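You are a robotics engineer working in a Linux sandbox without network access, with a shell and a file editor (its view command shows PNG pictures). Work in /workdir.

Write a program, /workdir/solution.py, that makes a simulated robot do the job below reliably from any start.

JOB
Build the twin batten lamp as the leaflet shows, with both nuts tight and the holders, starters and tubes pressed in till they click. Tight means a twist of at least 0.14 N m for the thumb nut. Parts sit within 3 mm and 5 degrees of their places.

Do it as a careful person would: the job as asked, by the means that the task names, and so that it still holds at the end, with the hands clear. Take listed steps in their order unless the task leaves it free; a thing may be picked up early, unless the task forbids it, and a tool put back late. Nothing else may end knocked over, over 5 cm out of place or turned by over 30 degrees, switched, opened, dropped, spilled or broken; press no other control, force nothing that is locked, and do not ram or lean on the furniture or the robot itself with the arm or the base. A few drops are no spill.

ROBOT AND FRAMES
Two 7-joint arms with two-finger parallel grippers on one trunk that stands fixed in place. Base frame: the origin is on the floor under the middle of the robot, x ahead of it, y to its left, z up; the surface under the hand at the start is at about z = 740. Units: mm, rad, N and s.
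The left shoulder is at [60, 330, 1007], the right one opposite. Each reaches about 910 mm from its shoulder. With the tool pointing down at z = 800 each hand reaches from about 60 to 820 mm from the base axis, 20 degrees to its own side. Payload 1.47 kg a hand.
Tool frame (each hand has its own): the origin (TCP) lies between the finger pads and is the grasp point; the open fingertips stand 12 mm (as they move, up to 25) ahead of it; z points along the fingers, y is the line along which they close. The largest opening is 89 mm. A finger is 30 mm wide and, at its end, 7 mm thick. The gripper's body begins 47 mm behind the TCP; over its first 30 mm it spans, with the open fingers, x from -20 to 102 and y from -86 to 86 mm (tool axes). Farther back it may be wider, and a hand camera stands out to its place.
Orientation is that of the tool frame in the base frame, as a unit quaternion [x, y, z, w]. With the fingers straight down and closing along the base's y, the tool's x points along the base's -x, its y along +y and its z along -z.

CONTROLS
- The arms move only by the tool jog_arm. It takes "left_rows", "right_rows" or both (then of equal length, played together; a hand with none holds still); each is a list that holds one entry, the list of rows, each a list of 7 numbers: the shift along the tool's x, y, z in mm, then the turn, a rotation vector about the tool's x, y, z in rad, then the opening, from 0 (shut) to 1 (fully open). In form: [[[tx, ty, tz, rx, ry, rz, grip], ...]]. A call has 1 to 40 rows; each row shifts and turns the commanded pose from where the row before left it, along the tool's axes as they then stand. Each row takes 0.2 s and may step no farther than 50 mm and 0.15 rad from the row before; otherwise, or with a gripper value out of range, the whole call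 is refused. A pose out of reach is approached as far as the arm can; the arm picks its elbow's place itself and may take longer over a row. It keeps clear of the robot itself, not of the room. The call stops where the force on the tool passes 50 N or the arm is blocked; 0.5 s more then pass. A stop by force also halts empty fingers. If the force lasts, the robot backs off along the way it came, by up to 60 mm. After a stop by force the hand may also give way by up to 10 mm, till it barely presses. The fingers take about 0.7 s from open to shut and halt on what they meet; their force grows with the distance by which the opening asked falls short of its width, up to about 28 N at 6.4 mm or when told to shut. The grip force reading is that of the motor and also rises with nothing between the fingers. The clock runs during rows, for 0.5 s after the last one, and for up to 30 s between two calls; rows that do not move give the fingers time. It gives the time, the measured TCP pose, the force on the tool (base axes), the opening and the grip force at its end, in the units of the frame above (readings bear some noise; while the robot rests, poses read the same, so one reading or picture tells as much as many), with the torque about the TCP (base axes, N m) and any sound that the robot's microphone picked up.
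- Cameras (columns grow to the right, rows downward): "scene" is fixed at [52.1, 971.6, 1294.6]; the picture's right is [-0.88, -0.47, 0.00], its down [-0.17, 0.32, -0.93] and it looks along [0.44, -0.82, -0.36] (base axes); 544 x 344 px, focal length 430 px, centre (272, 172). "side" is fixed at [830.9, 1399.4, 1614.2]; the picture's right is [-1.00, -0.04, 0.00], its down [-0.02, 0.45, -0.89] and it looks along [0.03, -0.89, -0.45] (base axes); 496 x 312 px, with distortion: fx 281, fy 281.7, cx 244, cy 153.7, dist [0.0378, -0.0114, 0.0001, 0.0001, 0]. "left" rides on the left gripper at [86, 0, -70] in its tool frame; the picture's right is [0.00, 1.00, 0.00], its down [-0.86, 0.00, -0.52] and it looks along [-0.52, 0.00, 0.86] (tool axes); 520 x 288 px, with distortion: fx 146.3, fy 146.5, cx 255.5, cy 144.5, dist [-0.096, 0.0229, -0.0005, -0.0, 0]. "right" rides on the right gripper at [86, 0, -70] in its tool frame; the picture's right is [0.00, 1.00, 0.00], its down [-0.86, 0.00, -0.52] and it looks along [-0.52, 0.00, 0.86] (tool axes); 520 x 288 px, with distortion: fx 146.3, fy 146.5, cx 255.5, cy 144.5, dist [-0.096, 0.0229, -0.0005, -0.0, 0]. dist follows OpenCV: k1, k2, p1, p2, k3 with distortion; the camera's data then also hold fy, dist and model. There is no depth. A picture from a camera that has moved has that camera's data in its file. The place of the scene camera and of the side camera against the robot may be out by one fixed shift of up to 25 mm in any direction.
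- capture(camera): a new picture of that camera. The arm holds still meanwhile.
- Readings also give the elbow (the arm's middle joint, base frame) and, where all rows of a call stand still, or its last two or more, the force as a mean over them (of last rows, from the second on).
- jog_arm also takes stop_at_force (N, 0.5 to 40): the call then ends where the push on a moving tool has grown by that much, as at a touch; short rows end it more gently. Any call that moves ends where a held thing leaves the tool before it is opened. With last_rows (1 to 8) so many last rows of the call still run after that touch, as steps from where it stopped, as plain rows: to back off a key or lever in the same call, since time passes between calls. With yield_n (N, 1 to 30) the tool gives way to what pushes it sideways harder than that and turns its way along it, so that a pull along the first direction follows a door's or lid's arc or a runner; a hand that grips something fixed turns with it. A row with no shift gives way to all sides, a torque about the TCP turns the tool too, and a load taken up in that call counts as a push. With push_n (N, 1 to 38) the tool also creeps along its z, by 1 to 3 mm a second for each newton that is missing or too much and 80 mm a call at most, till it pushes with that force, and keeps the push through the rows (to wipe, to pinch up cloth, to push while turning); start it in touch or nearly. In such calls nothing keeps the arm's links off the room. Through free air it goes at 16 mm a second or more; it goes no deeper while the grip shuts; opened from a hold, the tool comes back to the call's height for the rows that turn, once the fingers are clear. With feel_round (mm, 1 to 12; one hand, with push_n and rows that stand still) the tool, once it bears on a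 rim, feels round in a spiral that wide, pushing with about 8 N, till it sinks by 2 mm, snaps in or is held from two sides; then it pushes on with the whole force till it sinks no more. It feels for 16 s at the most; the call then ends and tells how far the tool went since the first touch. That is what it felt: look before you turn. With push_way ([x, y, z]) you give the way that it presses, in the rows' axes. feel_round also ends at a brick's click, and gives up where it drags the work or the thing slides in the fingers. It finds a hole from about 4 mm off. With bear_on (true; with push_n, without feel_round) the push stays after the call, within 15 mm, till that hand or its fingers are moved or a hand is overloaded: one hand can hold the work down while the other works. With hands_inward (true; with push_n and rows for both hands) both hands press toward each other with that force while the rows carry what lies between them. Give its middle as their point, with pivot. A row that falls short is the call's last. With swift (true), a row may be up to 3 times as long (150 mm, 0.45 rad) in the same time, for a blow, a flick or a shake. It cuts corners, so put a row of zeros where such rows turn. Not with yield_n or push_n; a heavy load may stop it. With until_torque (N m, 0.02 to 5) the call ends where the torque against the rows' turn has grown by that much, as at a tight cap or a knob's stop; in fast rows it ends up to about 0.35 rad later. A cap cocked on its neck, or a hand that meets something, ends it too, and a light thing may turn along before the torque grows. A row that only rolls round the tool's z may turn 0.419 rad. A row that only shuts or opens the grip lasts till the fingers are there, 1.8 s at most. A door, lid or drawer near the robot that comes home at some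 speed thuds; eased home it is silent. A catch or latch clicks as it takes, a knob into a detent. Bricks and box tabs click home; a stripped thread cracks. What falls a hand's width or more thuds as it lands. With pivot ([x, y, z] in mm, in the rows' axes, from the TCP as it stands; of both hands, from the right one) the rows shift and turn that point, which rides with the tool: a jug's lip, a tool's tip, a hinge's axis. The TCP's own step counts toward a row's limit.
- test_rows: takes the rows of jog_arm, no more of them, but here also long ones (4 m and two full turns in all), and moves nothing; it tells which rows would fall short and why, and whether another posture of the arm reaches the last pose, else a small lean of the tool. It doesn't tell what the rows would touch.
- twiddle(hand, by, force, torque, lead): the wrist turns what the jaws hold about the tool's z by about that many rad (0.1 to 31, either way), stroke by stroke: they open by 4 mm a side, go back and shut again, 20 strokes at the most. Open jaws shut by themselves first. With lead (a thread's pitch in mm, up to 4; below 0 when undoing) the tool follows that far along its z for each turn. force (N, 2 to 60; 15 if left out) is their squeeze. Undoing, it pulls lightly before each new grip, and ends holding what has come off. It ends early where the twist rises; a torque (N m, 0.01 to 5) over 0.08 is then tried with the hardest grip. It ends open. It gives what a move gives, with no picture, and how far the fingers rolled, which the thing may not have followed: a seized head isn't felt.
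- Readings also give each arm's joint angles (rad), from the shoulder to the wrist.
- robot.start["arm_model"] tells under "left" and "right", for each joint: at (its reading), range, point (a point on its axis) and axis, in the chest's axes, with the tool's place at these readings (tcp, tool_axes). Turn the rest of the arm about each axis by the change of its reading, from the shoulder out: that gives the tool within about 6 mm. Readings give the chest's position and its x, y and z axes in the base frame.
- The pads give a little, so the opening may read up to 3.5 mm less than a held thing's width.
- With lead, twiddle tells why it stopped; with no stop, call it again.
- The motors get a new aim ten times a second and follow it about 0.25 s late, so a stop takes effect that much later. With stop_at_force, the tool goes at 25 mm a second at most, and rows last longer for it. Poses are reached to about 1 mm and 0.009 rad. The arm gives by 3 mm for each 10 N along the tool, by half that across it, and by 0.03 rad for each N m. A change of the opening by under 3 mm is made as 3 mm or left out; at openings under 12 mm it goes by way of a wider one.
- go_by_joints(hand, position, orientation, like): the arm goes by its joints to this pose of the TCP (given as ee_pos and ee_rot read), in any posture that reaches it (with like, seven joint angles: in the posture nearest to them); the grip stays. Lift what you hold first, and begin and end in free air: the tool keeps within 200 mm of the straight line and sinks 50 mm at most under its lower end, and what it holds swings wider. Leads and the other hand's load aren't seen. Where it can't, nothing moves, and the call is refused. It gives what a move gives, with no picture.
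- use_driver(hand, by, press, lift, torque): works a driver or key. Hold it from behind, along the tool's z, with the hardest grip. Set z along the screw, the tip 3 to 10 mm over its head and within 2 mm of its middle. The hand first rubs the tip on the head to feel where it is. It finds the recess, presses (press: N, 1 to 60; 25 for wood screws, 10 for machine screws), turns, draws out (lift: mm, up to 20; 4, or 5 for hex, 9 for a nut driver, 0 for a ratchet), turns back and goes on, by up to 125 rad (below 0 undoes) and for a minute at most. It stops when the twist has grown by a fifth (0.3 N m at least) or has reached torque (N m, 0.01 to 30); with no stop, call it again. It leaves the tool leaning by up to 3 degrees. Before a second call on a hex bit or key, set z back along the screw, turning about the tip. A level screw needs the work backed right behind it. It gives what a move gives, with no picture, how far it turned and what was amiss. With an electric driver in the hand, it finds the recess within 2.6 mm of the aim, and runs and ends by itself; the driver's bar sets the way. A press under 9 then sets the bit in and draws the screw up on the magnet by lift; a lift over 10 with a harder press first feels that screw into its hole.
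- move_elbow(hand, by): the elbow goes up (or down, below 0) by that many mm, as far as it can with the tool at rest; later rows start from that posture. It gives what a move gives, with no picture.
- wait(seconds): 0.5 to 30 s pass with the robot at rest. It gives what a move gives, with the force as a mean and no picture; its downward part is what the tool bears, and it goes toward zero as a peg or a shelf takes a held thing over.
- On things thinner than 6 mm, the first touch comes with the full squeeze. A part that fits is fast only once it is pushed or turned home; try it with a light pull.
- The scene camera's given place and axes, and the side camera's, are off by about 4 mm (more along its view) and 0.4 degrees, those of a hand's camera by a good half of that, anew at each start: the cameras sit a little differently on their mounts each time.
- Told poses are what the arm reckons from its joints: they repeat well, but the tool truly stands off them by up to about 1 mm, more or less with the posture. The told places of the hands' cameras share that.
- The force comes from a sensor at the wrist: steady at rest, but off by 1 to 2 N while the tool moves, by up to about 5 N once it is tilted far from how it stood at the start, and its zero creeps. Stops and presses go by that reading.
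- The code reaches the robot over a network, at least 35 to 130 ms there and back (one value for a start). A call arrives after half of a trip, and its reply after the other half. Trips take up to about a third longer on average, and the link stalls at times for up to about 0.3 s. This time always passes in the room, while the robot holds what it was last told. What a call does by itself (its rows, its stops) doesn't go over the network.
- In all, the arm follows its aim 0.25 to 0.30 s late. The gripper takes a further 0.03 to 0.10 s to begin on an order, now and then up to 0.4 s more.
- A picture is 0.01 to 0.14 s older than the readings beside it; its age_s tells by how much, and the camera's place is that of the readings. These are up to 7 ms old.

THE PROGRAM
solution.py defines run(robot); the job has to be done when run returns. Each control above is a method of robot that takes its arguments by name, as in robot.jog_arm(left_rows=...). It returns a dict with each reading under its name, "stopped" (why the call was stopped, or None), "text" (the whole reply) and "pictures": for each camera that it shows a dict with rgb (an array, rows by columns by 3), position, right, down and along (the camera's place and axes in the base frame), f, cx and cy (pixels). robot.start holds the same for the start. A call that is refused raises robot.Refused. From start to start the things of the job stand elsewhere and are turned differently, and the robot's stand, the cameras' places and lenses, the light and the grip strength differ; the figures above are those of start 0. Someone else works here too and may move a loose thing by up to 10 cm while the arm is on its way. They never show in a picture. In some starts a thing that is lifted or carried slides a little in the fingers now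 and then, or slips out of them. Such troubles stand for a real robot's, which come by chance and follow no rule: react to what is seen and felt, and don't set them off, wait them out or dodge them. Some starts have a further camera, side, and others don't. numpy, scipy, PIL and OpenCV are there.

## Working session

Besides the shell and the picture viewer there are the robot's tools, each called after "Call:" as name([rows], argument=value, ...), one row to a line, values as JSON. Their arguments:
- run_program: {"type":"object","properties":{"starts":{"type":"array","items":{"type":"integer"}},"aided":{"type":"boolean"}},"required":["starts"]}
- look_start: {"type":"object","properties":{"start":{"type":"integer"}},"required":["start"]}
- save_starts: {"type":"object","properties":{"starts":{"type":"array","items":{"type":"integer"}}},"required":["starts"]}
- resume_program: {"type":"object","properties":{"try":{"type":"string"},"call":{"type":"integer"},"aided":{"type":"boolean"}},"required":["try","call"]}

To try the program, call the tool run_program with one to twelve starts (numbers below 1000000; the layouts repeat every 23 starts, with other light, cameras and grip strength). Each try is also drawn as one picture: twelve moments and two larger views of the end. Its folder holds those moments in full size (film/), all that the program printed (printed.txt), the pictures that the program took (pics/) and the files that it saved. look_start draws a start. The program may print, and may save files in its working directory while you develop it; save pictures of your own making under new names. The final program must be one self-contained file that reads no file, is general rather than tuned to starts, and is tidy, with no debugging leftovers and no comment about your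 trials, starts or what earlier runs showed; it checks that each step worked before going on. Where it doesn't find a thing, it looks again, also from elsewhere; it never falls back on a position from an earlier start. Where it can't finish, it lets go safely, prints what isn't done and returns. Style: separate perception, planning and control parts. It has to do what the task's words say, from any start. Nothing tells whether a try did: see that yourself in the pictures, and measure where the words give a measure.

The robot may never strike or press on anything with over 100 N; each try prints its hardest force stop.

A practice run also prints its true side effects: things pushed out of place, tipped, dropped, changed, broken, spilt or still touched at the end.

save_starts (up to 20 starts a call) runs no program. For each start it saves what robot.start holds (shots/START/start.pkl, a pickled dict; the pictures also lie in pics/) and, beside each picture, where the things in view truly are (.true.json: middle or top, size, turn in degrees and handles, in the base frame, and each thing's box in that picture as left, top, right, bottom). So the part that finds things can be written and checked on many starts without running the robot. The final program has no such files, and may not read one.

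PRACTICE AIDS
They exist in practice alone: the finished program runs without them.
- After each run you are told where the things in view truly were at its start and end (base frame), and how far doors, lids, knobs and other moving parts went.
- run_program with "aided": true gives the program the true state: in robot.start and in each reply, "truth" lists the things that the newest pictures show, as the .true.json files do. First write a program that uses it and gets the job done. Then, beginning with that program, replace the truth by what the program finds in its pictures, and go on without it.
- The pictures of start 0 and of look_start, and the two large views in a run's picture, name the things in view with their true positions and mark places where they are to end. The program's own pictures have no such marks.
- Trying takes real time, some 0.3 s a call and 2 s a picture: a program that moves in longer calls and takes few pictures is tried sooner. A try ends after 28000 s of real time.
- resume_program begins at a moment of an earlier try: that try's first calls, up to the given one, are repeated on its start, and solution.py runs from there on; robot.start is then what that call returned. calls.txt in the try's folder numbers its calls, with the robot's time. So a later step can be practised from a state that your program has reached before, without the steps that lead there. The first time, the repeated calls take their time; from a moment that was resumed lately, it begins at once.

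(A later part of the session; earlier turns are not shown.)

```bash
cd /workdir; cat src/e_kinematics.py src/f_paths.py src/g_transfers.py
```

```text
# ======================================================================================
# Planning: arm kinematics
# ======================================================================================


class Kinematics:
    """One arm, from the robot's own model: a ball shoulder, an elbow and an offset wrist."""

    def __init__(self, model, chest):
        self.range = np.array(model["range"], float)
        self.points = apply(chest, model["point"])
        self.axes = unit(np.array(model["axis"]) @ chest[:3, :3].T)
        tool_axes = np.array(model["tool_axes"], float)
        self.tool = chest @ pose(model["tcp"], axes_from(tool_axes[2], tool_axes[1]))
        links = self.links(-np.array(model["at"]))
        self.points = np.array([apply(t, p) for t, p in zip(links, self.points)])
        self.axes = np.array([t[:3, :3] @ a for t, a in zip(links, self.axes)])
        self.tool = links[6] @ self.tool
        self.shoulder, self.elbow, self.wrist = self.points[[0, 3, 4]]

    def links(self, joints):
        """How each link is displaced at these joint angles (one set, or a stack)."""
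        total, out = np.eye(4), []
        for i in range(7):
            step = np.zeros(joints.shape[:-1] + (4, 4))
            step[..., :3, :3] = turn(self.axes[i], joints[..., i])
            step[..., :3, 3] = self.points[i] - step[..., :3, :3] @ self.points[i]
            step[..., 3, 3] = 1
            total = total @ step
            out.append(total)
        return out

    def forward(self, joints):
        return self.links(joints)[6] @ self.tool

    def balls(self, joints):
        """Centres and radii of balls that cover the arm from the elbow to the flange."""
        links = self.links(joints)
        bend = self.wrist + self.axes[4] * dot(self.elbow - self.wrist, self.axes[4])
        flange = self.points[6]
        knuckle = flange + self.axes[6] * dot(self.wrist - flange, self.axes[6])
        cover = [(2, self.elbow, 90), (3, bend, 80), (3, (2 * bend + self.wrist) / 3, 60),
                 (3, (bend + 2 * self.wrist) / 3, 65), (3, self.wrist, 70),
                 (5, knuckle, 55), (5, (knuckle + flange) / 2, 45)]
        centres = [links[i][..., :3, :3] @ p + links[i][..., :3, 3] for i, p, _ in cover]
        return np.stack(centres, axis=-2), np.array([r for _, _, r in cover], float)

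    def postures(self, target, margin=0.12):
        """All joint sets, finely sampled, that put the tool at the target."""
        a, moved = self.axes, target @ inverse(self.tool)
        q7 = np.tile(np.arange(self.range[6, 0] + margin, self.range[6, 1] - margin, 0.025), 2)
        branch = np.repeat([1.0, -1.0], len(q7) // 2)
        back = turn(a[6], -q7)
        reach = apply(moved, back @ (self.wrist - self.points[6]) + self.points[6]) - self.shoulder
        axis6 = back @ a[5] @ moved[:3, :3].T
        upper, fore = self.elbow - self.shoulder, self.wrist - self.elbow
        bend = (dot(reach, reach) - upper @ upper - fore @ fore) / (
            2 * np.linalg.norm(upper) * np.linalg.norm(fore))
        q4 = angle_about(a[3], fore, upper) + np.arccos(np.clip(bend, -1, 1))
        elbow = turn(a[3], q4)
        line0, axis5_0, line = unit(upper + elbow @ fore), elbow @ a[4], unit(reach)
        along, skew = dot(axis5_0, line0), dot(axis6, line)
        swivel = -along * skew / np.sqrt(np.maximum((1 - along ** 2) * (1 - skew ** 2), 1e-12))
        ok = (np.abs(bend) < 0.975) & (np.abs(swivel) < 1)
        q4, q7, branch, elbow, line0, axis5_0, line, axis6, swivel = (
            v[ok] for v in (q4, q7, branch, elbow, line0, axis5_0, line, axis6, swivel))
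        frame = axes_from(line, axis6)
        across = (swivel[:, None] * frame[..., 1]
                  + (branch * np.sqrt(1 - swivel ** 2))[:, None] * frame[..., 0])
        ball = axes_from(line, across) @ axes_from(line0, axis5_0).transpose(0, 2, 1)
        axis3, axis5 = ball @ a[2], ball @ elbow @ a[4]
        q2 = -angle_between(axis3, a[2])
        q1 = angle_about(a[0], turn(a[1], q2) @ a[2], axis3)
        q3 = angle_about(axis3, turn(a[0], q1) @ a[1], ball @ a[1])
        q5 = angle_about(axis5, ball @ elbow @ a[5], axis6)
        q6 = angle_about(axis6, axis5 * np.sign(a[4] @ a[6]), moved[:3, :3] @ a[6])
        joints = np.stack([q1, q2, q3, q4, q5, q6, q7], axis=-1)
        flipped = joints * [1, -1, 1, 1, 1, 1, 1] - np.sign(joints) * [np.pi, 0, np.pi, 0, 0, 0, 0]
        joints = np.vstack([joints, flipped])
        inside = (joints > self.range[:, 0] + margin) & (joints < self.range[:, 1] - margin)
        return joints[inside.all(axis=1)]

    def nudged(self, joints, by):
        """Joint angles nearby that shift the tool by about that much."""
        here = inverse(self.forward(joints))
        scale = np.array([1, 1, 1, 200, 200, 200])
        slopes = np.array([untwist(here @ t) * scale for t in self.forward(joints + 1e-3 * np.eye(7))]).T / 1e-3
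        wish = np.r_[here[:3, :3] @ by, 0, 0, 0]
        step = slopes.T @ np.linalg.solve(slopes @ slopes.T + 900 * np.eye(6), wish)
        return np.clip(joints + step, self.range[:, 0] + 0.1, self.range[:, 1] - 0.1)


# ======================================================================================
# Planning: clearance, postures and paths
# ======================================================================================


def clearance(poses, points, radii, boxes, enough=30.0):
    """For each pose, the least gap between balls that ride on it and the boxes."""
    centre = (points.min(axis=0) + points.max(axis=0)) / 2
    bound = np.max(np.linalg.norm(points - centre, axis=1) + radii)
    centres = poses[:, :3, :3] @ centre + poses[:, :3, 3]
    gaps = np.full(len(poses), enough)
    for box in boxes:
        near = box.distance(centres) - bound < gaps
        if near.any():
            placed = points @ poses[near, :3, :3].transpose(0, 2, 1) + poses[near, None, :3, 3]
            gaps[near] = np.minimum(gaps[near], (box.distance(placed) - radii).min(axis=1))
    return gaps


def arm_clearance(model, joints, boxes):
    centres, radii = model.balls(joints)
    return np.min([(box.distance(centres) - radii).min(axis=-1) for box in boxes], axis=0)


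def best_posture(model, target, boxes, near, pull=0.3):
    """The most comfortable clear posture for a tool pose, and its cost; None, inf if none."""
    joints = model.postures(target, 0.2)
    joints = joints[(np.abs(joints[:, 0]) < 2.2) & (np.abs(joints[:, 2]) < 2.4)]
    if not len(joints):
        return None, np.inf
    centres, radii = model.balls(joints)
    hand, hand_radii = hand_balls(60.0)
    own = np.linalg.norm(centres[:, :4, None] - apply(target, hand), axis=-1) - radii[:4, None] - hand_radii
    room = arm_clearance(model, joints, boxes)
    slack = np.minimum(joints - model.range[:, 0], model.range[:, 1] - joints)
    cost = (8 * np.sum(np.maximum(0.6 - slack, 0) ** 2, axis=1) + 6 * np.maximum(1.3 - joints[:, 3], 0) ** 2
            + np.maximum(model.shoulder[2] + 170 - centres[:, 0, 2], 0) / 150
            + np.maximum(80 - room, 0) / 40 + 0.08 * joints[:, 4] ** 2
            + pull * np.linalg.norm((joints - near) * [1, 1, 1, 1, 0.7, 0.7, 0.5], axis=1))
    cost[(room < 25) | (own.min(axis=(1, 2)) < 0)] = np.inf
    best = np.argmin(cost)
    return (joints[best] if np.isfinite(cost[best]) else None), cost[best]


def reaches(arm, target, boxes):
    return best_posture(arm.model, target, boxes, arm.joints)[0] is not None


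def plan_path(model, start, end, boxes, load, depth=5):
    """Joint way points after start up to end, or None. load: balls that ride on the tool."""
    joints = np.linspace(start, end, int(np.abs(end - start).max() / 0.03) + 3)
    tools = model.forward(joints)
    gaps = np.minimum(clearance(tools, *load, boxes), arm_clearance(model, joints, boxes))
    from_ends = np.abs(joints[:, None] - joints[[0, -1]]).max(axis=2)
    lack = np.minimum(16, (gaps[[0, -1]] - 2 + 30 * from_ends).min(axis=1)) - gaps
    tips = tools[:, :3, 3]
    swing = np.linalg.norm(tips - np.linspace(tips[0], tips[-1], len(tips)), axis=1)
    if lack.max() > 0:
        via = model.nudged(joints[np.argmax(lack)], (Z - 0.4 * X) * min(lack.max() + 25, 120))
    elif swing.max() > 130 or tips[:, 2].min() < tips[[0, -1], 2].min() - 35:
        via = joints[len(joints) // 2]
    else:
        return [end]
    first = depth and plan_path(model, start, via, boxes, load, depth - 1)
    second = first and plan_path(model, via, end, boxes, load, depth - 1)
    return first + second if second else None


def plan_look(arm, point, height, boxes, yaws, lean=-0.2, sweep=0.0):
    """A tool pose with the camera that high over the point, or as near to there as the arm gets.

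    The fingers have room there to open and shut, and to move by sweep to either side.
    """
    inward = unit((arm.model.shoulder - point) * [1, 1, 0])
    sideways = np.array([pose(by * Y) for by in np.linspace(-sweep, sweep, 5)])
    fingers = patch((-15, 15), (-55, 55), (tip_ahead(18), tip_ahead(18)))[::2]
    for back, up in ((0, 0), (0, 15), (30, 15), (0, 35), (30, 35), (60, 35), (100, 40), (150, 50), (220, 60)):
        options = []
        for yaw in yaws:
            axes = pointing_down(yaw, lean)
            target = pose(point + (height + up) * Z + back * inward - axes @ arm.camera.mount[:3, 3], axes)
            if (clearance(target @ sideways, *hand_balls(OPEN), boxes).min() > 25
                    and clearance(target @ sideways, fingers, 0.0, boxes).min() > 7):
                options.append((best_posture(arm.model, target @ sideways[0], boxes, arm.joints)[1], target))
        cost, target = min(options, key=lambda option: option[0], default=(np.inf, None))
        if np.isfinite(cost):
            return target
    return None


# ======================================================================================
# Planning: how to take a part and where to put it
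# ======================================================================================

APPROACH = 45.0   # from how far the fingers come at a part
RELEASE = 9.0     # by how much they open to let go


@dataclass(eq=False)
class Grasp:
    hold: np.ndarray    # the tool's pose in the part's frame
    width: float
    opening: float
    cost: float


@dataclass(eq=False)
class Transfer:
    arm: object
    part: Part
    grasp: Grasp
    goal: np.ndarray    # the part's pose in the tray's frame
    seat: tuple         # None if the part is only laid down anew
    cost: float


def hand_room(tools, opening, boxes):
    """For each tool pose, the least gap between the hand and the boxes."""
    return np.minimum(clearance(tools, finger_points(opening), 0.0, boxes, 9.0),
                      clearance(tools, *hand_balls(opening), boxes, 6.0) + 3.0)


def grasp_axes(part, pinch):
    """Tool axes, in the part's frame, that come from above with a fairly level closing line."""
    up, spin = part.pose[2, :3], part.kind.spin
    lines = [pinch.axis, -pinch.axis]
    if spin is not None:
        lines = turn(spin, rad(np.arange(0, 360, 7.5 if part.kind is STARTER else 15))) @ unit(np.cross(spin, up) + 1e-6 * pinch.axis)
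    leans = np.arange(-20, 21, 10) if part.kind is TUBE or pinch.width > 30 else np.arange(-54, 55, 6)
    return np.reshape([axes_from(turn(line, lean) @ (line * (line @ up) - up), line)
                       for line in lines if abs(line @ up) < 0.62 for lean in rad(leans)], (-1, 3, 3))


def failures_near(tools, failed):
    """For each tool pose, how many grasps much like it have failed."""
    return sum((np.linalg.norm(tools[:, :3, 3] - tool[:3, 3], axis=1) < 20)
               & (np.sum(tools[:, :3, :3] * tool[:3, :3], axis=(1, 2)) > 2.95) for tool in failed)


def plan_grasps(part, pinches, scene, least_room):
    """The ways in which the fingers get round a part where it lies."""
    boxes, grasps = scene.boxes(without=part), []
    steps = np.array(list(itertools.product(np.arange(-12, 13, 4), [0], [-3, -1, 0.5, 2, 3.5, 5, 7, 10])))
    for pinch in pinches:
        centre, axes = pinch.spots.mean(axis=0), grasp_axes(part, pinch)
        spots = ((pinch.spots - centre) @ axes)[:, None] - steps[:, None]
        share = np.mean((np.abs(spots[..., 0]) < 14.5) & (spots[..., 2] < 0), axis=-1)
        way, step = np.nonzero(share >= pinch.share)
        holds = np.tile(np.eye(4), (len(way), 1, 1))
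        holds[:, :3, :3] = axes[way]
        holds[:, :3, 3] = centre + dot(axes[way], (steps[step] - tip_ahead(pinch.width) * Z)[:, None])
        tools = part.pose @ holds
        room, failures = hand_room(tools, pinch.width, boxes), failures_near(tools, scene.failed)
        wanted = (room >= least_room) & (failures < 2)
        wanted &= clearance(tools, *hand_balls(pinch.width), part.boxes(), 1.0) > 0
        cost = (2.5 * (1 - share[way, step]) + 0.015 * np.abs(steps[step, 0]) + 0.15 * np.maximum(3.5 - room, 0)
                + np.abs(tools[:, 2, 1]) + 1 + tools[:, 2, 2] + pinch.cost + 0.3 * failures)
        found = []
        for play, penalty in ((9, 0.0), (5.5, 0.3), (3, 0.9)):
            fits, opening = wanted.copy(), pinch.width + 2 * play
            for back in (0, 15, APPROACH):
                fits[fits] = hand_room(tools[fits] @ pose(-back * Z), opening, boxes) >= least_room
            found += [(way[i], cost[i] + penalty, i, opening) for i in np.flatnonzero(fits)]
            wanted &= ~fits
        for _, group in itertools.groupby(sorted(found), key=lambda entry: entry[0]):
            grasps += [Grasp(holds[i], pinch.width, opening, total) for _, total, i, opening in list(group)[:4]]
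    return grasps


def seat_goals(kind, seats):
    """All poses in which a part sits rightly in one of the seats."""
    yaws = np.arange(0, 360, 15 if kind is NUT else 180)
    spins = np.arange(0, 360, 15) if kind is TUBE else [0]
    return [(seat, pose(seat, turn(Z, rad(yaw)) @ turn(Y, rad(spin))))
            for seat in seats for yaw in yaws for spin in spins]


def plan_transfer(arms, part, grasps, goals, scene):
    """The best way to take a part to one of the goals without letting go of it, or None."""
    boxes, options, postures = scene.boxes(without=part), [], {}

    def posture_cost(arm, tool, back):
        key = (arm.name, *np.round(tool[:3, 3] / 10), *np.round(tool[:3, 1:3].ravel() * 15))
        if key not in postures:
            postures[key] = best_posture(arm.model, tool, boxes, arm.joints, pull=0)[1]
            if np.isfinite(postures[key]) and not reaches(arm, shifted(tool, back), boxes):
                postures[key] = np.inf
        return postures[key]

    for width in {grasp.width for grasp in grasps}:
        group = [grasp for grasp in grasps if grasp.width == width]
        holds = np.array([grasp.hold for grasp in group])
        for seat, goal in goals:
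            tools = scene.tray @ goal @ holds
            tilt = np.arccos(np.clip(-tools[:, 2, 2], -1, 1))
            usable = (tilt < rad(78)) & (np.abs(tools[:, 2, 1]) < 0.4)
            cost = 0.5 * tilt ** 2
            if seat and part.kind not in (DRIVER, TUBE):    # the camera has to look down on the seat
                usable &= tools[:, 2, 0] > 0
                cost = 3 * (tilt - rad(63)) ** 2
            room = np.zeros(len(tools))
            room[usable] = hand_room(tools[usable], width + RELEASE, boxes)
            cost += 0.08 * (9 - room)
            options += [(group[i].cost + cost[i], group[i], seat, goal, tools[i])
                        for i in np.flatnonzero(room > (2.5 if seat else 1.0))]
    best = None
    for cost, grasp, seat, goal, tool in sorted(options, key=lambda option: option[0]):
        if best and (cost >= best.cost or len(postures) > 250):
            break
        taken = part.pose @ grasp.hold
        for arm in arms:
            total = cost + posture_cost(arm, taken, -APPROACH * taken[:3, 2])
            if total < (best.cost if best else np.inf):
                total += posture_cost(arm, tool, APPROACH * Z)
            if total < (best.cost if best else np.inf):
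                best = Transfer(arm, part, grasp, goal, seat, total)
    return best


def plan_fitting(arms, part, seats, scene, least_room=1.5):
    """How to take a part straight to one of the seats, or None."""
    pinches = [pinch for pinch in part.kind.pinches if pinch.axis[2] == 0]
    grasps = plan_grasps(part, pinches, scene, least_room)
    return plan_transfer(arms, part, grasps, seat_goals(part.kind, seats), scene)


def free_spots(part, scene):
    """Level spots with room round them where a part can be laid down, the handiest first."""
    spots = apply(scene.board, list(itertools.product((-250, -190, -40, 30, 100, 160), range(-360, 361, 60), [0])))
    spots[:, 2] = scene.ground(spots)
    radius = min(part.kind.length / 2, 70)
    level = np.all(scene.ground(spots[:, None] + circle(radius + 30, 0)) == spots[:, 2:], axis=1)
    room = np.min([box.distance(spots) for box in scene.things(without=part)], axis=0) - radius
    cost = (0.3 * np.abs(spots[:, 1] - scene.tray[1, 3]) + 0.2 * np.linalg.norm(spots - part.middle, axis=1)
            + 0.6 * np.abs(spots[:, 0] - 480) + 4 * np.maximum(70 - room, 0))
    usable = level & (room > 35)
    return spots[usable][np.argsort(cost[usable])]


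def lying_sides(part):
    """The sides that can be up when a part is laid down: about the same as now, unless it stands."""
    kind, up = part.kind, part.pose[2, :3]
    sides = kind.sides(up, (0, -15, 15, -30, 30)) if kind is STARTER else np.unique(kind.sides(up), axis=0)
    return [side for side in sides if side @ up > 0.7] or sides


def plan_relaying(arms, part, seats, scene, least_room=1.5):
    """How to lay a part down so that it can be taken to one of the seats from there, or None."""
    grasps = plan_grasps(part, part.kind.pinches, scene, least_room)
    rest = replace(scene, loose=[other for other in scene.loose if other is not part])
    options = []
    for spot in free_spots(part, scene)[:8] if grasps else []:
        for side, yaw in itertools.product(lying_sides(part), rad(np.arange(0, 360, 45))):
            lying = Part(part.kind, part.kind.resting(side, yaw, spot))
            there = plan_transfer(arms, part, grasps, [(None, inverse(scene.tray) @ lying.pose)], scene)
            onward = there and plan_fitting(arms, lying, seats, rest)
            if onward:
                options.append((there.cost + 2 * onward.cost, there))
        if options:
            return min(options, key=lambda option: option[0])[1]
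    return None


def plan_next(arms, parts, scene):
    """The next transfer for one of these parts: straight to a seat if that can be done."""
    seats = scene.free_seats(parts[0].kind)
    for least_room, planner in itertools.product((1.5, 0.4), (plan_fitting, plan_relaying)):
        options = list(filter(None, (planner(arms, part, seats, scene, least_room) for part in parts)))
        if options:
            return min(options, key=lambda transfer: transfer.cost)
    return None


def plan_from_above(arms, point, opening, boxes, roll_room=0.0):
    """The arm and the upright tool pose that put the fingertips at a point; None if there is none."""
    options = []
    for arm, yaw in itertools.product(arms, rad(np.arange(0, 360, 15))):
        tool = pose(point + tip_ahead(opening) * Z, pointing_down(yaw))
        joints, cost = best_posture(arm.model, tool, boxes, arm.joints, pull=0.1)
        if joints is not None and clearance(tool[None], *hand_balls(opening), boxes)[0] > 3:
            options.append((cost + roll_room * abs(joints[6] - arm.model.range[6].mean()), arm, tool))
    return min(options, key=lambda option: option[0])[1:] if options else None


def plan_probe(misses, play):
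    """Where a seat most likely is, given the spots at which a part with that much play has missed it."""
    spots = np.array(list(itertools.product(np.arange(-4, 4.1, 0.2), np.arange(-4, 4.1, 0.2), [0])))
    odds = (1 + dot(spots, spots) / 2) ** -2
    for miss in misses:
        odds *= 1 - 0.9 * np.exp(-(np.linalg.norm(spots - miss, axis=1) / (1.6 * play)) ** 4)
    return spots[np.argmax(odds)]
```

```bash
cd /workdir; cat src/h_arm.py src/i_cell.py
```

```text
# ======================================================================================
# Control: one arm
# ======================================================================================

TOUCH = 4.0    # N at which a move ends as a touch


class Setback(Exception):
    """A step did not work out; it may be tried again."""


def note(text):
    print(text, flush=True)


class Link:
    """The robot, with its latest readings and a count of the catches that it has heard take."""

    def __init__(self, robot):
        self.robot, self.reading, self.clicks = robot, robot.start, 0

    def call(self, name, **arguments):
        try:
            reply = getattr(self.robot, name)(**arguments)
        except self.robot.Refused as refusal:
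            raise Setback(f"{name} was refused: {refusal}") from refusal
        self.clicks += reply["text"].count("snap") - reply["text"].count("pop")
        if name != "capture":
            self.reading = reply
        return reply


class Arm:
    """Moves one arm and keeps track of the pose that it is aiming for."""

    def __init__(self, link, name):
        start = link.reading
        self.link, self.name, self.offset, self.tare = link, name, np.zeros(3), np.zeros(3)
        self.model = Kinematics(start["arm_model"][name],
                                pose(start["chest position"], np.transpose(start["chest axes"])))
        self.aim, self.grip = self.pose, self.opening
        self.camera = Camera(start["pictures"][name], self.pose)

    def read(self, key):
        return np.array(self.link.reading[f"{self.name}_{key}"], float)

    @property
    def pose(self):
        return pose(self.read("ee_pos") + self.offset, Rotation.from_quat(self.read("ee_rot")).as_matrix())

    @property
    def joints(self):
        return self.read("joint angles")

    @property
    def opening(self):
        return float(np.clip(self.read("opening"), 0, OPEN))

    @property
    def holds(self):
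        return self.grip == 0 and self.opening > 2

    @property
    def force(self):
        return self.read("wrist_force") - self.tare

    def boxes(self):
        """The arm and its hand as obstacles for the other arm."""
        centres, radii = self.model.balls(self.joints)
        return ([Box(pose(centre), -radius * np.ones(3), radius * np.ones(3)) for centre, radius in zip(centres, radii)]
                + [Box(self.pose, (-60, -90, -190), (120, 90, 25))])

    def look(self):
        picture = self.link.call("capture", camera=self.name)["pictures"][self.name]
        return View(picture["rgb"], self.camera, self.pose, self.opening)

    def jog(self, steps, **options):
        rows = [[*map(float, step), self.grip / OPEN] for step in steps]
        return self.link.call("jog_arm", **{f"{self.name}_rows": [rows]}, **options)["stopped"]

    def set_opening(self, width):
        self.grip = float(np.clip(width, 0, OPEN))
        self.jog([np.zeros(6)])

    def move(self, target, step=25.0, force=None):
        """Goes straight to a pose by that many mm a row; tells whether it got there unstopped."""
        start, six = self.aim, untwist(inverse(self.aim) @ target)
        count = int(np.clip(np.ceil(max(np.linalg.norm(six[:3]) / step, np.linalg.norm(six[3:]) / 0.1)), 1, 40))
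        steps = [np.r_[Rotation.from_rotvec(-six[3:] * i / count).apply(six[:3]), six[3:]] / count
                 for i in range(count)]
        stopped = self.jog(steps, **({"stop_at_force": force} if force else {}))
        self.aim = target
        if stopped:
            way = unit(target[:3, 3] - start[:3, 3])
            self.aim = shifted(target, way * (way @ (self.pose[:3, 3] - target[:3, 3])))
            distance, angle = gap_between(self.aim, self.pose)
            if distance > 3 or angle > 0.03:
                self.aim = self.pose
            if "left the tool" in stopped:
                raise Setback(f"the {self.name} hand lost its part")
        return not stopped

    def shift(self, by, step=25.0, force=None):
        return self.move(shifted(self.aim, by), step, force)

    def lower(self, depth, step=1.2):
        """Sinks from free air by that much at most, till it touches; tells whether it did."""
        self.tare = self.read("wrist_force")
        return not self.shift(-depth * Z, step, TOUCH)

    def press(self, most, clicks):
        """Pushes down, harder by steps, up to that force or count of clicks, and eases off again.

        The arm bends as it pushes, so each step also takes out the tilt and the sideways force.
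        """
        axes, upright = self.aim[:3, :3], self.pose[:3, :3]
        worst = np.zeros(3)
        for _ in range(20):
            lacking = most - self.force[2]
            worst = np.maximum(worst, (self.force[2], np.linalg.norm(self.force[:2]), 1000 * gap_between(pose(axes=upright), self.pose)[1]))
            if lacking < 1.5 or self.link.clicks >= clicks:
                break
            step = 0.22 * self.force * (1, 1, 0) - np.clip(lacking / 2.2, 1, 3) * Z
            if not self.move(pose(self.aim[:3, 3] + step, upright @ self.pose[:3, :3].T @ self.aim[:3, :3]), 1.5):
                break
        log("force", worst)
        relief = 1 - min(TOUCH / max(self.force[2], 1), 1)
        self.move(pose(self.aim[:3, 3] + relief * (self.pose - self.aim)[:3, 3], axes), step=4)

    def swing(self, target, joints):
        """Goes to a pose by the joints, ending in the given posture; by halves if that is refused."""
        try:
            reading = self.link.call("go_by_joints", hand=self.name, like=joints.tolist(),
                                     position=(target[:3, 3] - self.offset).tolist(),
                                     orientation=Rotation.from_matrix(target[:3, :3]).as_quat().tolist())
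        except Setback:
            if np.abs(joints - self.joints).max() > 0.5:
                half = (joints + self.joints) / 2
                self.swing(self.model.forward(half), half)
                self.swing(target, joints)
            elif not self.move(target) or gap_between(self.pose, target)[0] > 10:
                raise
            return
        self.aim = self.pose if reading["stopped"] else target
        if reading["stopped"]:
            raise Setback(f"the {self.name} arm was stopped: {reading['stopped']}")

    def travel(self, target, boxes, onward=None, carried=()):
        """Goes to a pose on a path that keeps hand, arm and carried points off the boxes.

        It ends in a posture that also suits the onward pose.
        """
        joints, _ = best_posture(self.model, target if onward is None else onward, boxes, self.joints)
        if joints is not None and onward is not None:
            joints, _ = best_posture(self.model, target, boxes, joints, pull=5)
        if joints is None:
            raise Setback(f"a pose is out of the {self.name} arm's reach")
        centres, radii = hand_balls(self.opening)
        points = np.vstack([centres, finger_points(self.opening)[::3], np.reshape(carried, (-1, 3))])
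        path = plan_path(self.model, self.joints, joints, boxes, (points, np.pad(radii, (0, len(points) - len(radii)))))
        if not path:
            raise Setback(f"the {self.name} arm has no clear path")
        for via in path[:-1]:
            self.swing(self.model.forward(via), via)
        self.swing(target, joints)


# ======================================================================================
# Control: both arms looking over the bench
# ======================================================================================

BENCH = np.array([600.0, 50.0, 740.0])    # about the middle of the surface before the robot


class Workcell:
    """The two arms, of which one works at a time, and what they have seen."""

    def __init__(self, robot):
        self.link = Link(robot)
        self.arms = {name: Arm(self.link, name) for name in HANDS}
        self.scene = None

    def boxes(self, arm, without=None):
        """What that arm has to keep off; all near the bench, as long as that is not known."""
        unknown = [Box(pose(BENCH), (-2000, -2000, -500), (2000, 2000, 90)),
                   Box(pose(BENCH), (160, -2000, -500), (2000, 2000, 280))]
        return (self.scene.boxes(without) if self.scene else unknown) + self.arms[OTHER[arm.name]].boxes()

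    def park(self, arm):
        target = pose((300, SIDE[arm.name] * 500, 980), pointing_down(0, -0.2))
        if gap_between(arm.pose, target)[0] > 20:
            arm.travel(target, self.boxes(arm))

    def free(self, arm):
        """Sets down whatever the hand still holds, and lifts the hand clear."""
        if arm.grip == 0:
            arm.set_opening(0)
        if arm.holds:
            arm.lower(arm.pose[2, 3] - BENCH[2], step=4)
            arm.set_opening(arm.opening + RELEASE)
        if arm.pose[2, 3] < BENCH[2] + 110:
            arm.shift((BENCH[2] + 120 - arm.pose[2, 3]) * Z, force=15)

    def engage(self, arm):
        self.park(self.arms[OTHER[arm.name]])
        return arm

    def arm_near(self, point):
        return self.arms["left" if point[1] > 0 else "right"]

    def look_from(self, arm, target):
        arm.travel(target, self.boxes(arm))
        if arm.grip < OPEN:
            arm.set_opening(OPEN)
        return arm.look()

    def look_down(self, arm, point, height, yaws=(0.0,), lean=-0.2):
        """A view from that high over a point."""
        self.engage(arm)
        target = plan_look(arm, point, height, self.boxes(arm), yaws, lean)
        if target is None:
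            raise Setback(f"the {arm.name} arm cannot look at {np.round(point)}")
        return self.look_from(arm, target)

    def find_tray(self):
        for name, x, y, height in (("left", 0, 0, 430), ("right", -40, -150, 400), ("left", -60, 200, 380),
                                   ("right", -100, -50, 330)):
            view = self.look_down(self.arms[name], BENCH + (x, y, 0), height)
            tray, score = find_tray(view, BENCH[2] - TABLE_TOP)
            if score > 0.6:
                return tray
        raise Setback("the tray is not to be seen")

    def calibrate(self):
        """Finds the tray, and trims each hand's camera, and the arms to each other, on it."""
        tray = self.find_tray()
        self.scene = Scene(tray, tray)
        found = {}
        for name, arm in self.arms.items():
            views = [self.look_down(arm, apply(tray, (x, SIDE[name] * y, 0)), height, [SIDE[name] * yaw], lean)
                     for x, y, height, yaw, lean in ((-15, -60, 190, -1.6, 0.3), (-80, 60, 180, 0, -1.1),
                                                     (-15, 110, 200, 1.6, -0.2))]
            found[name] = calibrate(arm.camera, views, tray)
        tray = found["left"] @ twist(untwist(inverse(found["left"]) @ found["right"]) / 2)
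        for name, arm in self.arms.items():
            arm.offset = arm.offset + tray[:3, 3] - found[name][:3, 3]
            arm.aim = arm.pose
        self.scene = Scene(tray, tray)

    def tray_in(self, view, held=()):
        """The tray's pose as one view from close by shows it."""
        covers = [part.cover for part in (*self.scene.fitted, *self.scene.loose, *held)]
        tray, score = fit(TRAY, [view], self.scene.tray, (2, 2, 0.5, 1e-5, 1e-5, 0.01), (5, 3, 2), covers)
        log("tray", round(score, 2), untwist(inverse(self.scene.tray) @ tray)[[0, 1, 2, 5]])
        if score < 0.55:
            raise Setback("the tray is not where it was")
        return tray

    def survey(self, variant=0):
        """Looks over the whole bench and finds the loose parts; a variant looks from elsewhere."""
        scene, views = self.scene, []
        nudge = turn(Z, 2.4 * variant) @ X * (35 if variant else 0)
        for x, y in ((110, -300), (-110, -300), (-110, 0), (110, 0), (110, 300), (-110, 300)):
            point = apply(scene.board, (x, y, 0)) + nudge
            views.append(self.look_down(self.arms["right" if y < 0 else "left"], point, 260))
        known, scene.loose = scene.loose, []
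        for kind in (TUBE, DRIVER, NUT, STARTER, HOLDER):
            missing = len(scene.free_seats(kind))
            for _, part in spot_parts(kind, views, scene)[:missing + 4] if missing else []:
                part = self.confirm(part, known, views)
                if part and not any(np.linalg.norm(part.middle - other.middle) < 12 for other in scene.loose):
                    scene.loose.append(part)
                    missing -= 1
                if not missing:
                    break

    def confirm(self, guess, known, views):
        """The part that a guess stands for: a known one that has not moved, or else one seen from close by."""
        for part in known:
            if part.kind is guess.kind and np.linalg.norm(part.middle - guess.middle) < 20:
                if fit(part.kind.shape, views, part.pose, (0.3,) * 3 + (0.005,) * 3, (2,))[1] > 0.6:
                    return part
        return guess if self.inspect(guess, self.arm_near(guess.middle)) else None

    def close_views(self, arm, part):
        """Two views of a part's place from close by; none if the arm does not get there."""
        self.engage(arm)
        height = 190 if part.kind in (TUBE, DRIVER) else 140 + max(self.scene.board[2, 3] - 4 - part.middle[2], 0)
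        yaws, sweep = rad(np.arange(-180, 180, 60)), 25
        if part.kind is STARTER and not part.seat:    # its ends show how it is spun
            yaws, sweep = angle_about(Z, X, part.pose[:3, 2]) + rad([-115, -90, -65, 65, 90, 115]), 85
        above = plan_look(arm, part.middle, height, self.boxes(arm), yaws, sweep=sweep)
        if above is None:
            return []
        first = self.look_from(arm, above @ pose(-sweep * Y))
        arm.move(above @ pose(sweep * Y))
        return [first, arm.look()]

    def inspect(self, part, arm):
        """Measures a loose part's pose; tells whether it is there."""
        views = self.close_views(arm, part)
        place, score = locate(part.kind, views, self.scene, part.middle, without=part) if views else (None, 0)
        log(f"{part.kind.name} near {np.round(part.middle)} seen with score {score:.2f}")
        if score > 0.55:
            part.pose = place
        return score > 0.55

    def check(self, part):
        """Looks whether a part stands in its seat; if neither hand sees it there, it counts as lost."""
        covers = [other.cover for other in self.scene.fitted if other is not part]
        for arm in sorted(self.arms.values(), key=lambda arm: np.linalg.norm(arm.pose[:3, 3] - part.middle)):
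            tag("check", part.kind.name, part.pose)
            views = self.close_views(arm, part)
            score = seated_score(part, views, covers) if views else 0.0
            log("check", round(score, 2), dev_truth(part))
            if score > 0.36:
                return
        self.scene.fitted.remove(part)
        raise Setback(f"the {part.kind.name} is not in its seat")
```

```bash
cd /workdir; cat src/j_skills.py src/k_job.py
```

```text
# ======================================================================================
# Control: taking, fitting and tightening the parts
# ======================================================================================

TIGHT = 0.22    # N m to which the thumb nuts are turned


@dataclass
class Entry:
    """How a part goes into its seat; heights are those over its seated pose."""
    rim: float              # where it bears if it misses
    lowest: float           # between these it has gone in
    highest: float
    play: float             # how far aside it may be for that
    push: float             # N with which the hand then presses it home
    beside: tuple = None    # the way to a level face next to the seat, on which its height can be felt


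ENTRIES = {DRIVER: Entry(STUD_TOP, -6, 4, 0.7, 8),
           NUT: Entry(STUD_TOP - FLANGE_TOP, 2, 6.5, 0.5, 0, (12.5, 0, 0)),
           HOLDER: Entry(9, -2, 7.9, 1.0, 34, (0, 13, 0)),
           STARTER: Entry(8, -2, 4.5, 0.7, 30, (0, 7, 0)),
           TUBE: Entry(17, -6, 9, 1.2, 34)}


class Handling:
    """Carries out one transfer, and checks each step of it."""

    def __init__(self, cell, transfer):
        self.cell, self.scene, self.arm = cell, cell.scene, transfer.arm
        self.part, self.grasp, self.goal, self.seat = transfer.part, transfer.grasp, transfer.goal, transfer.seat
        self.kind, self.hold, self.entry = self.part.kind, self.grasp.hold, ENTRIES[self.part.kind]
        self.home = cell.link.clicks + 1

    @property
    def held(self):
        return Part(self.kind, self.arm.pose @ inverse(self.hold))

    def carry_out(self):
        log("==", self.kind.name, self.arm.name, self.seat, round(self.grasp.width), round(self.grasp.opening), self.part.middle)
        self.cell.engage(self.arm)
        self.scene.failed.append(self.part.pose @ self.hold)
        self.pick()
        try:
            self.arm.shift(50 * Z)
            self.check_grip()
            if self.seat:
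                self.fit()
            else:
                self.lay_down(self.scene.tray @ self.goal)
        except Setback:
            self.put_back()
            raise
        self.scene.failed.pop()

    def pick(self):
        arm, part, tool = self.arm, self.part, self.part.pose @ self.hold
        arm.set_opening(self.grasp.opening)
        arm.travel(tool @ pose(-APPROACH * Z), self.cell.boxes(arm), tool)
        tag("pre", self.kind.name, part.pose)
        place, score = glimpse(part, arm.look(), self.scene)
        log("pre", round(score, 2), apply(place, self.kind.middle) - part.middle)
        if score < 0.3:
            raise Setback(f"the {self.kind.name} is not where it was")
        tool = place @ self.hold
        if not arm.move(tool, step=5, force=6):
            log("blocked", apply(inverse(tool), arm.pose[:3, 3]))
            if gap_between(arm.pose, tool)[0] > 3:
                arm.move(arm.aim @ pose(-20 * Z))
                raise Setback(f"the fingers do not get round the {self.kind.name}")
            arm.move(arm.aim @ pose(-0.8 * Z))
        arm.set_opening(0)
        self.hold = shifted(self.hold, self.hold[:3, :3] @ (apply(inverse(tool), arm.pose[:3, 3]) * (1, 0, 1)))
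        if abs(arm.opening - self.grasp.width) > 3.5:
            arm.set_opening(max(self.grasp.opening, arm.opening + 4))
            raise Setback(f"the fingers missed the {self.kind.name}")

    def check_grip(self):
        if abs(self.arm.opening - self.grasp.width) > 4:
            raise Setback(f"the {self.kind.name} has slipped")

    def carry(self, place, by):
        """Brings the part to a pose near its place."""
        tool = place @ self.hold
        outline = np.vstack([edges[::12, 0] for edges in self.kind.shape.edges])
        self.arm.travel(shifted(tool, by), self.cell.boxes(self.arm, self.part), tool, apply(inverse(self.hold), outline))
        self.check_grip()

    def let_go(self):
        self.arm.set_opening(self.arm.opening + RELEASE)
        self.arm.shift(75 * Z, step=15)

    def lay_down(self, place):
        self.carry(place, 45 * Z)
        if not (self.arm.lower(36, step=5) or self.arm.lower(20, step=1.5)):
            raise Setback(f"there is nothing to lay the {self.kind.name} on")
        log("laid", round(self.held.pose[2, 3] - place[2, 3], 1))
        self.part.pose = place
        self.let_go()

    def put_back(self):
        if self.arm.grip == 0:
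            self.arm.set_opening(0)
            self.arm.shift(30 * Z)
            if abs(self.arm.opening - self.grasp.width) < 4:
                self.lay_down(self.part.pose)

    def fit(self):
        link, part = self.cell.link, self.part
        for _ in range(2):
            self.measure_hold()
            place = self.hover()
            if self.enter(place):
                break
            self.arm.shift(40 * Z, step=10)
        else:
            raise Setback(f"the {self.kind.name} does not go into its seat")
        self.arm.press(self.entry.push, self.home)
        log("pressed", link.clicks >= self.home, self.held.pose[:3, 3] - place[:3, 3])
        part.pose, part.seat = self.scene.tray @ self.goal, self.seat
        self.scene.loose.remove(part)
        self.scene.fitted.append(part)
        self.let_go()
        part.fast = link.clicks >= self.home or self.kind is DRIVER

    def measure_hold(self):
        """Sees how the part sits in the fingers, if it can against a plain piece of the tray."""
        place, boxes = self.scene.tray @ self.goal, self.scene.boxes(self.part)
        sight = place[:3, 3] - (place @ self.hold @ self.arm.camera.mount)[:3, 3]
        plain = apply(self.scene.tray, np.copysign((40, 105, 0), self.seat) * [(1, 1, 1), (-1, 1, 1)])
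        ways = plain - place[:3, 3] + 60 * sight / sight[2] if self.entry.beside else []
        ways = [way for way in ways if reaches(self.arm, shifted(place @ self.hold, way), boxes)]
        self.carry(place, ways[0] if ways else APPROACH * Z)
        tag("hover", self.kind.name, self.hold)
        hold, score = gauge(self.kind, self.arm.look(), self.hold)
        log("gauge", round(score, 2), untwist(self.hold @ inverse(hold)) * [1, 1, 1, 57, 57, 57], dev_truth(self.held))
        room = hand_room((place @ hold)[None], self.grasp.width + RELEASE, boxes)[0]
        if score < 0.35 or room < 0 or not reaches(self.arm, place @ hold, boxes):
            log("room", room)
            raise Setback(f"the {self.kind.name} sits badly in the fingers")
        self.hold = hold

    def hover(self):
        """Brings the part close over its seat; gives the seat's pose as it is seen from there."""
        tool = self.scene.tray @ self.goal @ self.hold
        self.arm.move(shifted(tool, (self.arm.aim[2, 3] - tool[2, 3]) * Z))
        if not self.arm.move(shifted(tool, (self.entry.rim + 10) * Z), step=5, force=6):
            raise Setback(f"something is in the way of the {self.kind.name}")
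        tag("seat", self.kind.name, self.hold)
        return self.cell.tray_in(self.arm.look(), [self.held]) @ self.goal

    def touch(self, place, aside):
        """Lowers the part, that far aside of its place, till it touches; gives its offset from the place."""
        start = shifted(place @ self.hold, aside + (self.entry.rim + 4) * Z)
        rise = start[2, 3] - self.arm.aim[2, 3]
        if rise > 0:
            self.arm.shift(rise * Z, step=4)
        self.arm.move(shifted(start, max(-rise, 0) * Z), step=3)
        self.arm.lower(self.entry.rim + 12 + max(-rise, 0))
        self.check_grip()
        log("touch", np.array(aside), self.held.pose[:3, 3] - place[:3, 3])
        return self.held.pose[:3, 3] - place[:3, 3]

    def feel_level(self, place):
        """Touches down beside the seat, which tells how far along the line of sight the part is held."""
        sides = np.outer((1, -1), self.scene.tray[:3, :3] @ self.entry.beside)
        tools = np.array([shifted(place @ self.hold, side) for side in sides])
        side = sides[np.argmax(hand_room(tools, self.grasp.width, self.scene.boxes(self.part)))]
        too_high = self.touch(place, side)[2] + self.kind.shape.corners[:, 2].min()
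        eye = (self.hold @ self.arm.camera.mount)[:3, 3]
        self.hold = shifted(self.hold, too_high * eye / eye[2])

    def enter(self, place):
        """Feels for the seat by light touches; tells whether the part has gone in."""
        entry, misses, drift = self.entry, [], np.zeros(3)
        if entry.beside:
            self.feel_level(place)
        for _ in range(16):
            aim = plan_probe(misses, entry.play) - drift
            offset = self.touch(place, aim)
            if entry.highest < offset[2] < entry.rim - 0.45:    # it bears on the chamfer
                self.arm.press(11, self.home)
                log("coax", self.held.pose[:3, 3] - place[:3, 3])
            if entry.lowest < self.held.pose[2, 3] - place[2, 3] < entry.highest:
                return True
            misses.append(offset * (1, 1, 0))
            drift += 0.6 * (misses[-1] - aim - drift)
        return False


def come_down_on(cell, point, opening, roll_room=0.0):
    """Brings a hand upright over a point of the tray; gives the arm and the pose with its fingertips there."""
    plan = plan_from_above(cell.arms.values(), apply(cell.scene.tray, point), opening, cell.scene.boxes(), roll_room)
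    if plan is None:
        raise Setback("no hand gets over the part")
    arm, tool = plan
    cell.engage(arm).set_opening(opening)
    arm.travel(shifted(tool, 40 * Z), cell.boxes(arm), tool)
    tag("above")
    return arm, cell.tray_in(arm.look()) @ inverse(cell.scene.tray) @ tool


def tighten(cell, nut):
    """Runs a nut down its stud till the twist rises, and tries it again to see that it stays."""
    arm, tool = come_down_on(cell, np.add(nut.seat, 32 * Z), 40, roll_room=1.0)
    if not arm.move(tool, step=5, force=6):
        raise Setback("the fingers do not get round the thumb nut")
    for _ in range(8):
        reading = cell.link.call("twiddle", hand=arm.name, by=31, force=15, torque=TIGHT, lead=0.8)
        arm.aim, arm.grip = arm.pose, arm.opening
        log("twiddle", reading["fingers rolled"], reading["stopped"], arm.pose[:3, 3] - tool[:3, 3], arm.joints)
        nut.fast = "torque asked" in (reading["stopped"] or "") and abs(reading["fingers rolled"]) < 0.5
        if nut.fast:
            break
    arm.set_opening(40)
    arm.shift(50 * Z, step=15)


def press_home(cell, part):
    """Presses on a part with shut fingers, where it has not clicked in the hand."""
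    top, home = part.kind.shape.corners[:, 2].max(), cell.link.clicks + 1
    for along in (110, -110) if part.kind is TUBE else (0, 0):
        arm, tool = come_down_on(cell, np.add(part.seat, (0, along, top)), 0)
        arm.move(shifted(tool, 14 * Z), step=5, force=TOUCH)
        arm.lower(20)
        arm.press(43, home)
        proud = arm.pose[2, 3] - tool[2, 3]
        log("pressed home", cell.link.clicks >= home, arm.pose[:3, 3] - tool[:3, 3])
        arm.shift(45 * Z, step=15)
        if cell.link.clicks >= home:
            break
    part.fast = cell.link.clicks >= home or proud < 0.8


# ======================================================================================
# The job, in the leaflet's order
# ======================================================================================

STEPS = (DRIVER, NUT, HOLDER, STARTER, TUBE)
CLIPPED = (HOLDER, STARTER, TUBE)
PATIENCE = 12    # setbacks in a row after which a step is given up


class Job:
    def __init__(self, robot):
        self.cell, self.surveys = Workcell(robot), 0

    def persist(self, action, *arguments):
        """Repeats an action, after a new look round, till it works out."""
        for attempt in range(PATIENCE):
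            try:
                if attempt:
                    self.recover()
                return action(*arguments)
            except Setback as setback:
                note(f"Setback: {setback}.")
                log("SETBACK", setback)
        raise Setback("too many setbacks in a row")

    def recover(self):
        for arm in self.cell.arms.values():
            self.cell.free(arm)
        if self.surveys:
            self.survey()

    def survey(self):
        self.surveys += 1
        tag("survey")
        self.cell.survey(self.surveys - 1)

    def build(self):
        tag("cal")
        self.persist(self.cell.calibrate)
        dev_cal(self.cell)
        self.persist(self.survey)
        while self.undone():
            self.persist(self.advance)

    def undone(self):
        """For each step that is not complete, in their order, how many parts it lacks."""
        fitted = self.cell.scene.fitted if self.cell.scene else []
        lacking = {kind: len(kind.seats) - sum(part.kind is kind and part.checked for part in fitted) for kind in STEPS}
        return {kind: count for kind, count in lacking.items() if count}

    def advance(self):
        """Brings the next part into its seat, and makes it fast there."""
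        kind, fitted = next(iter(self.undone())), self.cell.scene.fitted
        for _ in range(5):
            part = next((part for part in fitted if part.kind is kind and not part.checked), None)
            if part:
                self.secure(part)
                return self.count_clicks()
            Handling(self.cell, self.next_transfer(kind)).carry_out()
        raise Setback(f"no {kind.name} comes to lie as needed")

    def next_transfer(self, kind):
        """Chooses a part, looks at it afresh and plans for it as it then lies."""
        scene, arms = self.cell.scene, list(self.cell.arms.values())
        parts = [part for part in scene.loose if part.kind is kind]
        if not parts:
            raise Setback(f"no {kind.name} is to be seen")
        while choice := parts and plan_next(arms, parts, scene):
            tag("inspect")
            if not self.cell.inspect(choice.part, choice.arm):
                raise Setback(f"the {kind.name} is not where it was")
            if transfer := plan_next(arms, [choice.part], scene):
                return transfer
            parts.remove(choice.part)
        raise Setback(f"the fingers can get at no {kind.name}")

    def secure(self, part):
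        self.cell.check(part)
        if not part.fast:
            (tighten if part.kind is NUT else press_home)(self.cell, part)
            self.cell.check(part)
        if not part.fast:
            raise Setback(f"the {part.kind.name} is not fast")
        part.checked = True
        note(f"Fitted: {part.kind.name}.")

    def count_clicks(self):
        """Has all clipped parts gone over again if a catch was heard to let go."""
        link, clipped = self.cell.link, [part for part in self.cell.scene.fitted if part.kind in CLIPPED]
        if all(part.checked for part in clipped) and link.clicks < len(clipped):
            log("RECOUNT", link.clicks, len(clipped))
            link.clicks = len(clipped)
            for part in clipped:
                part.fast = part.checked = False

    def finish(self):
        """Lets go, takes the hands away and tells what is not done."""
        for action, arm in itertools.product((self.cell.free, self.cell.park), self.cell.arms.values()):
            try:
                action(arm)
            except Setback as setback:
                note(f"Setback: {setback}.")
        undone = [f"{count} x {kind.name}" for kind, count in self.undone().items()]
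        note(f"Not done: {', '.join(undone)}." if undone else "The lamp is built.")


def run(robot):
    job = Job(robot)
    try:
        job.build()
    except Setback as setback:
        note(f"Giving up: {setback}.")
    finally:
        job.finish()
```

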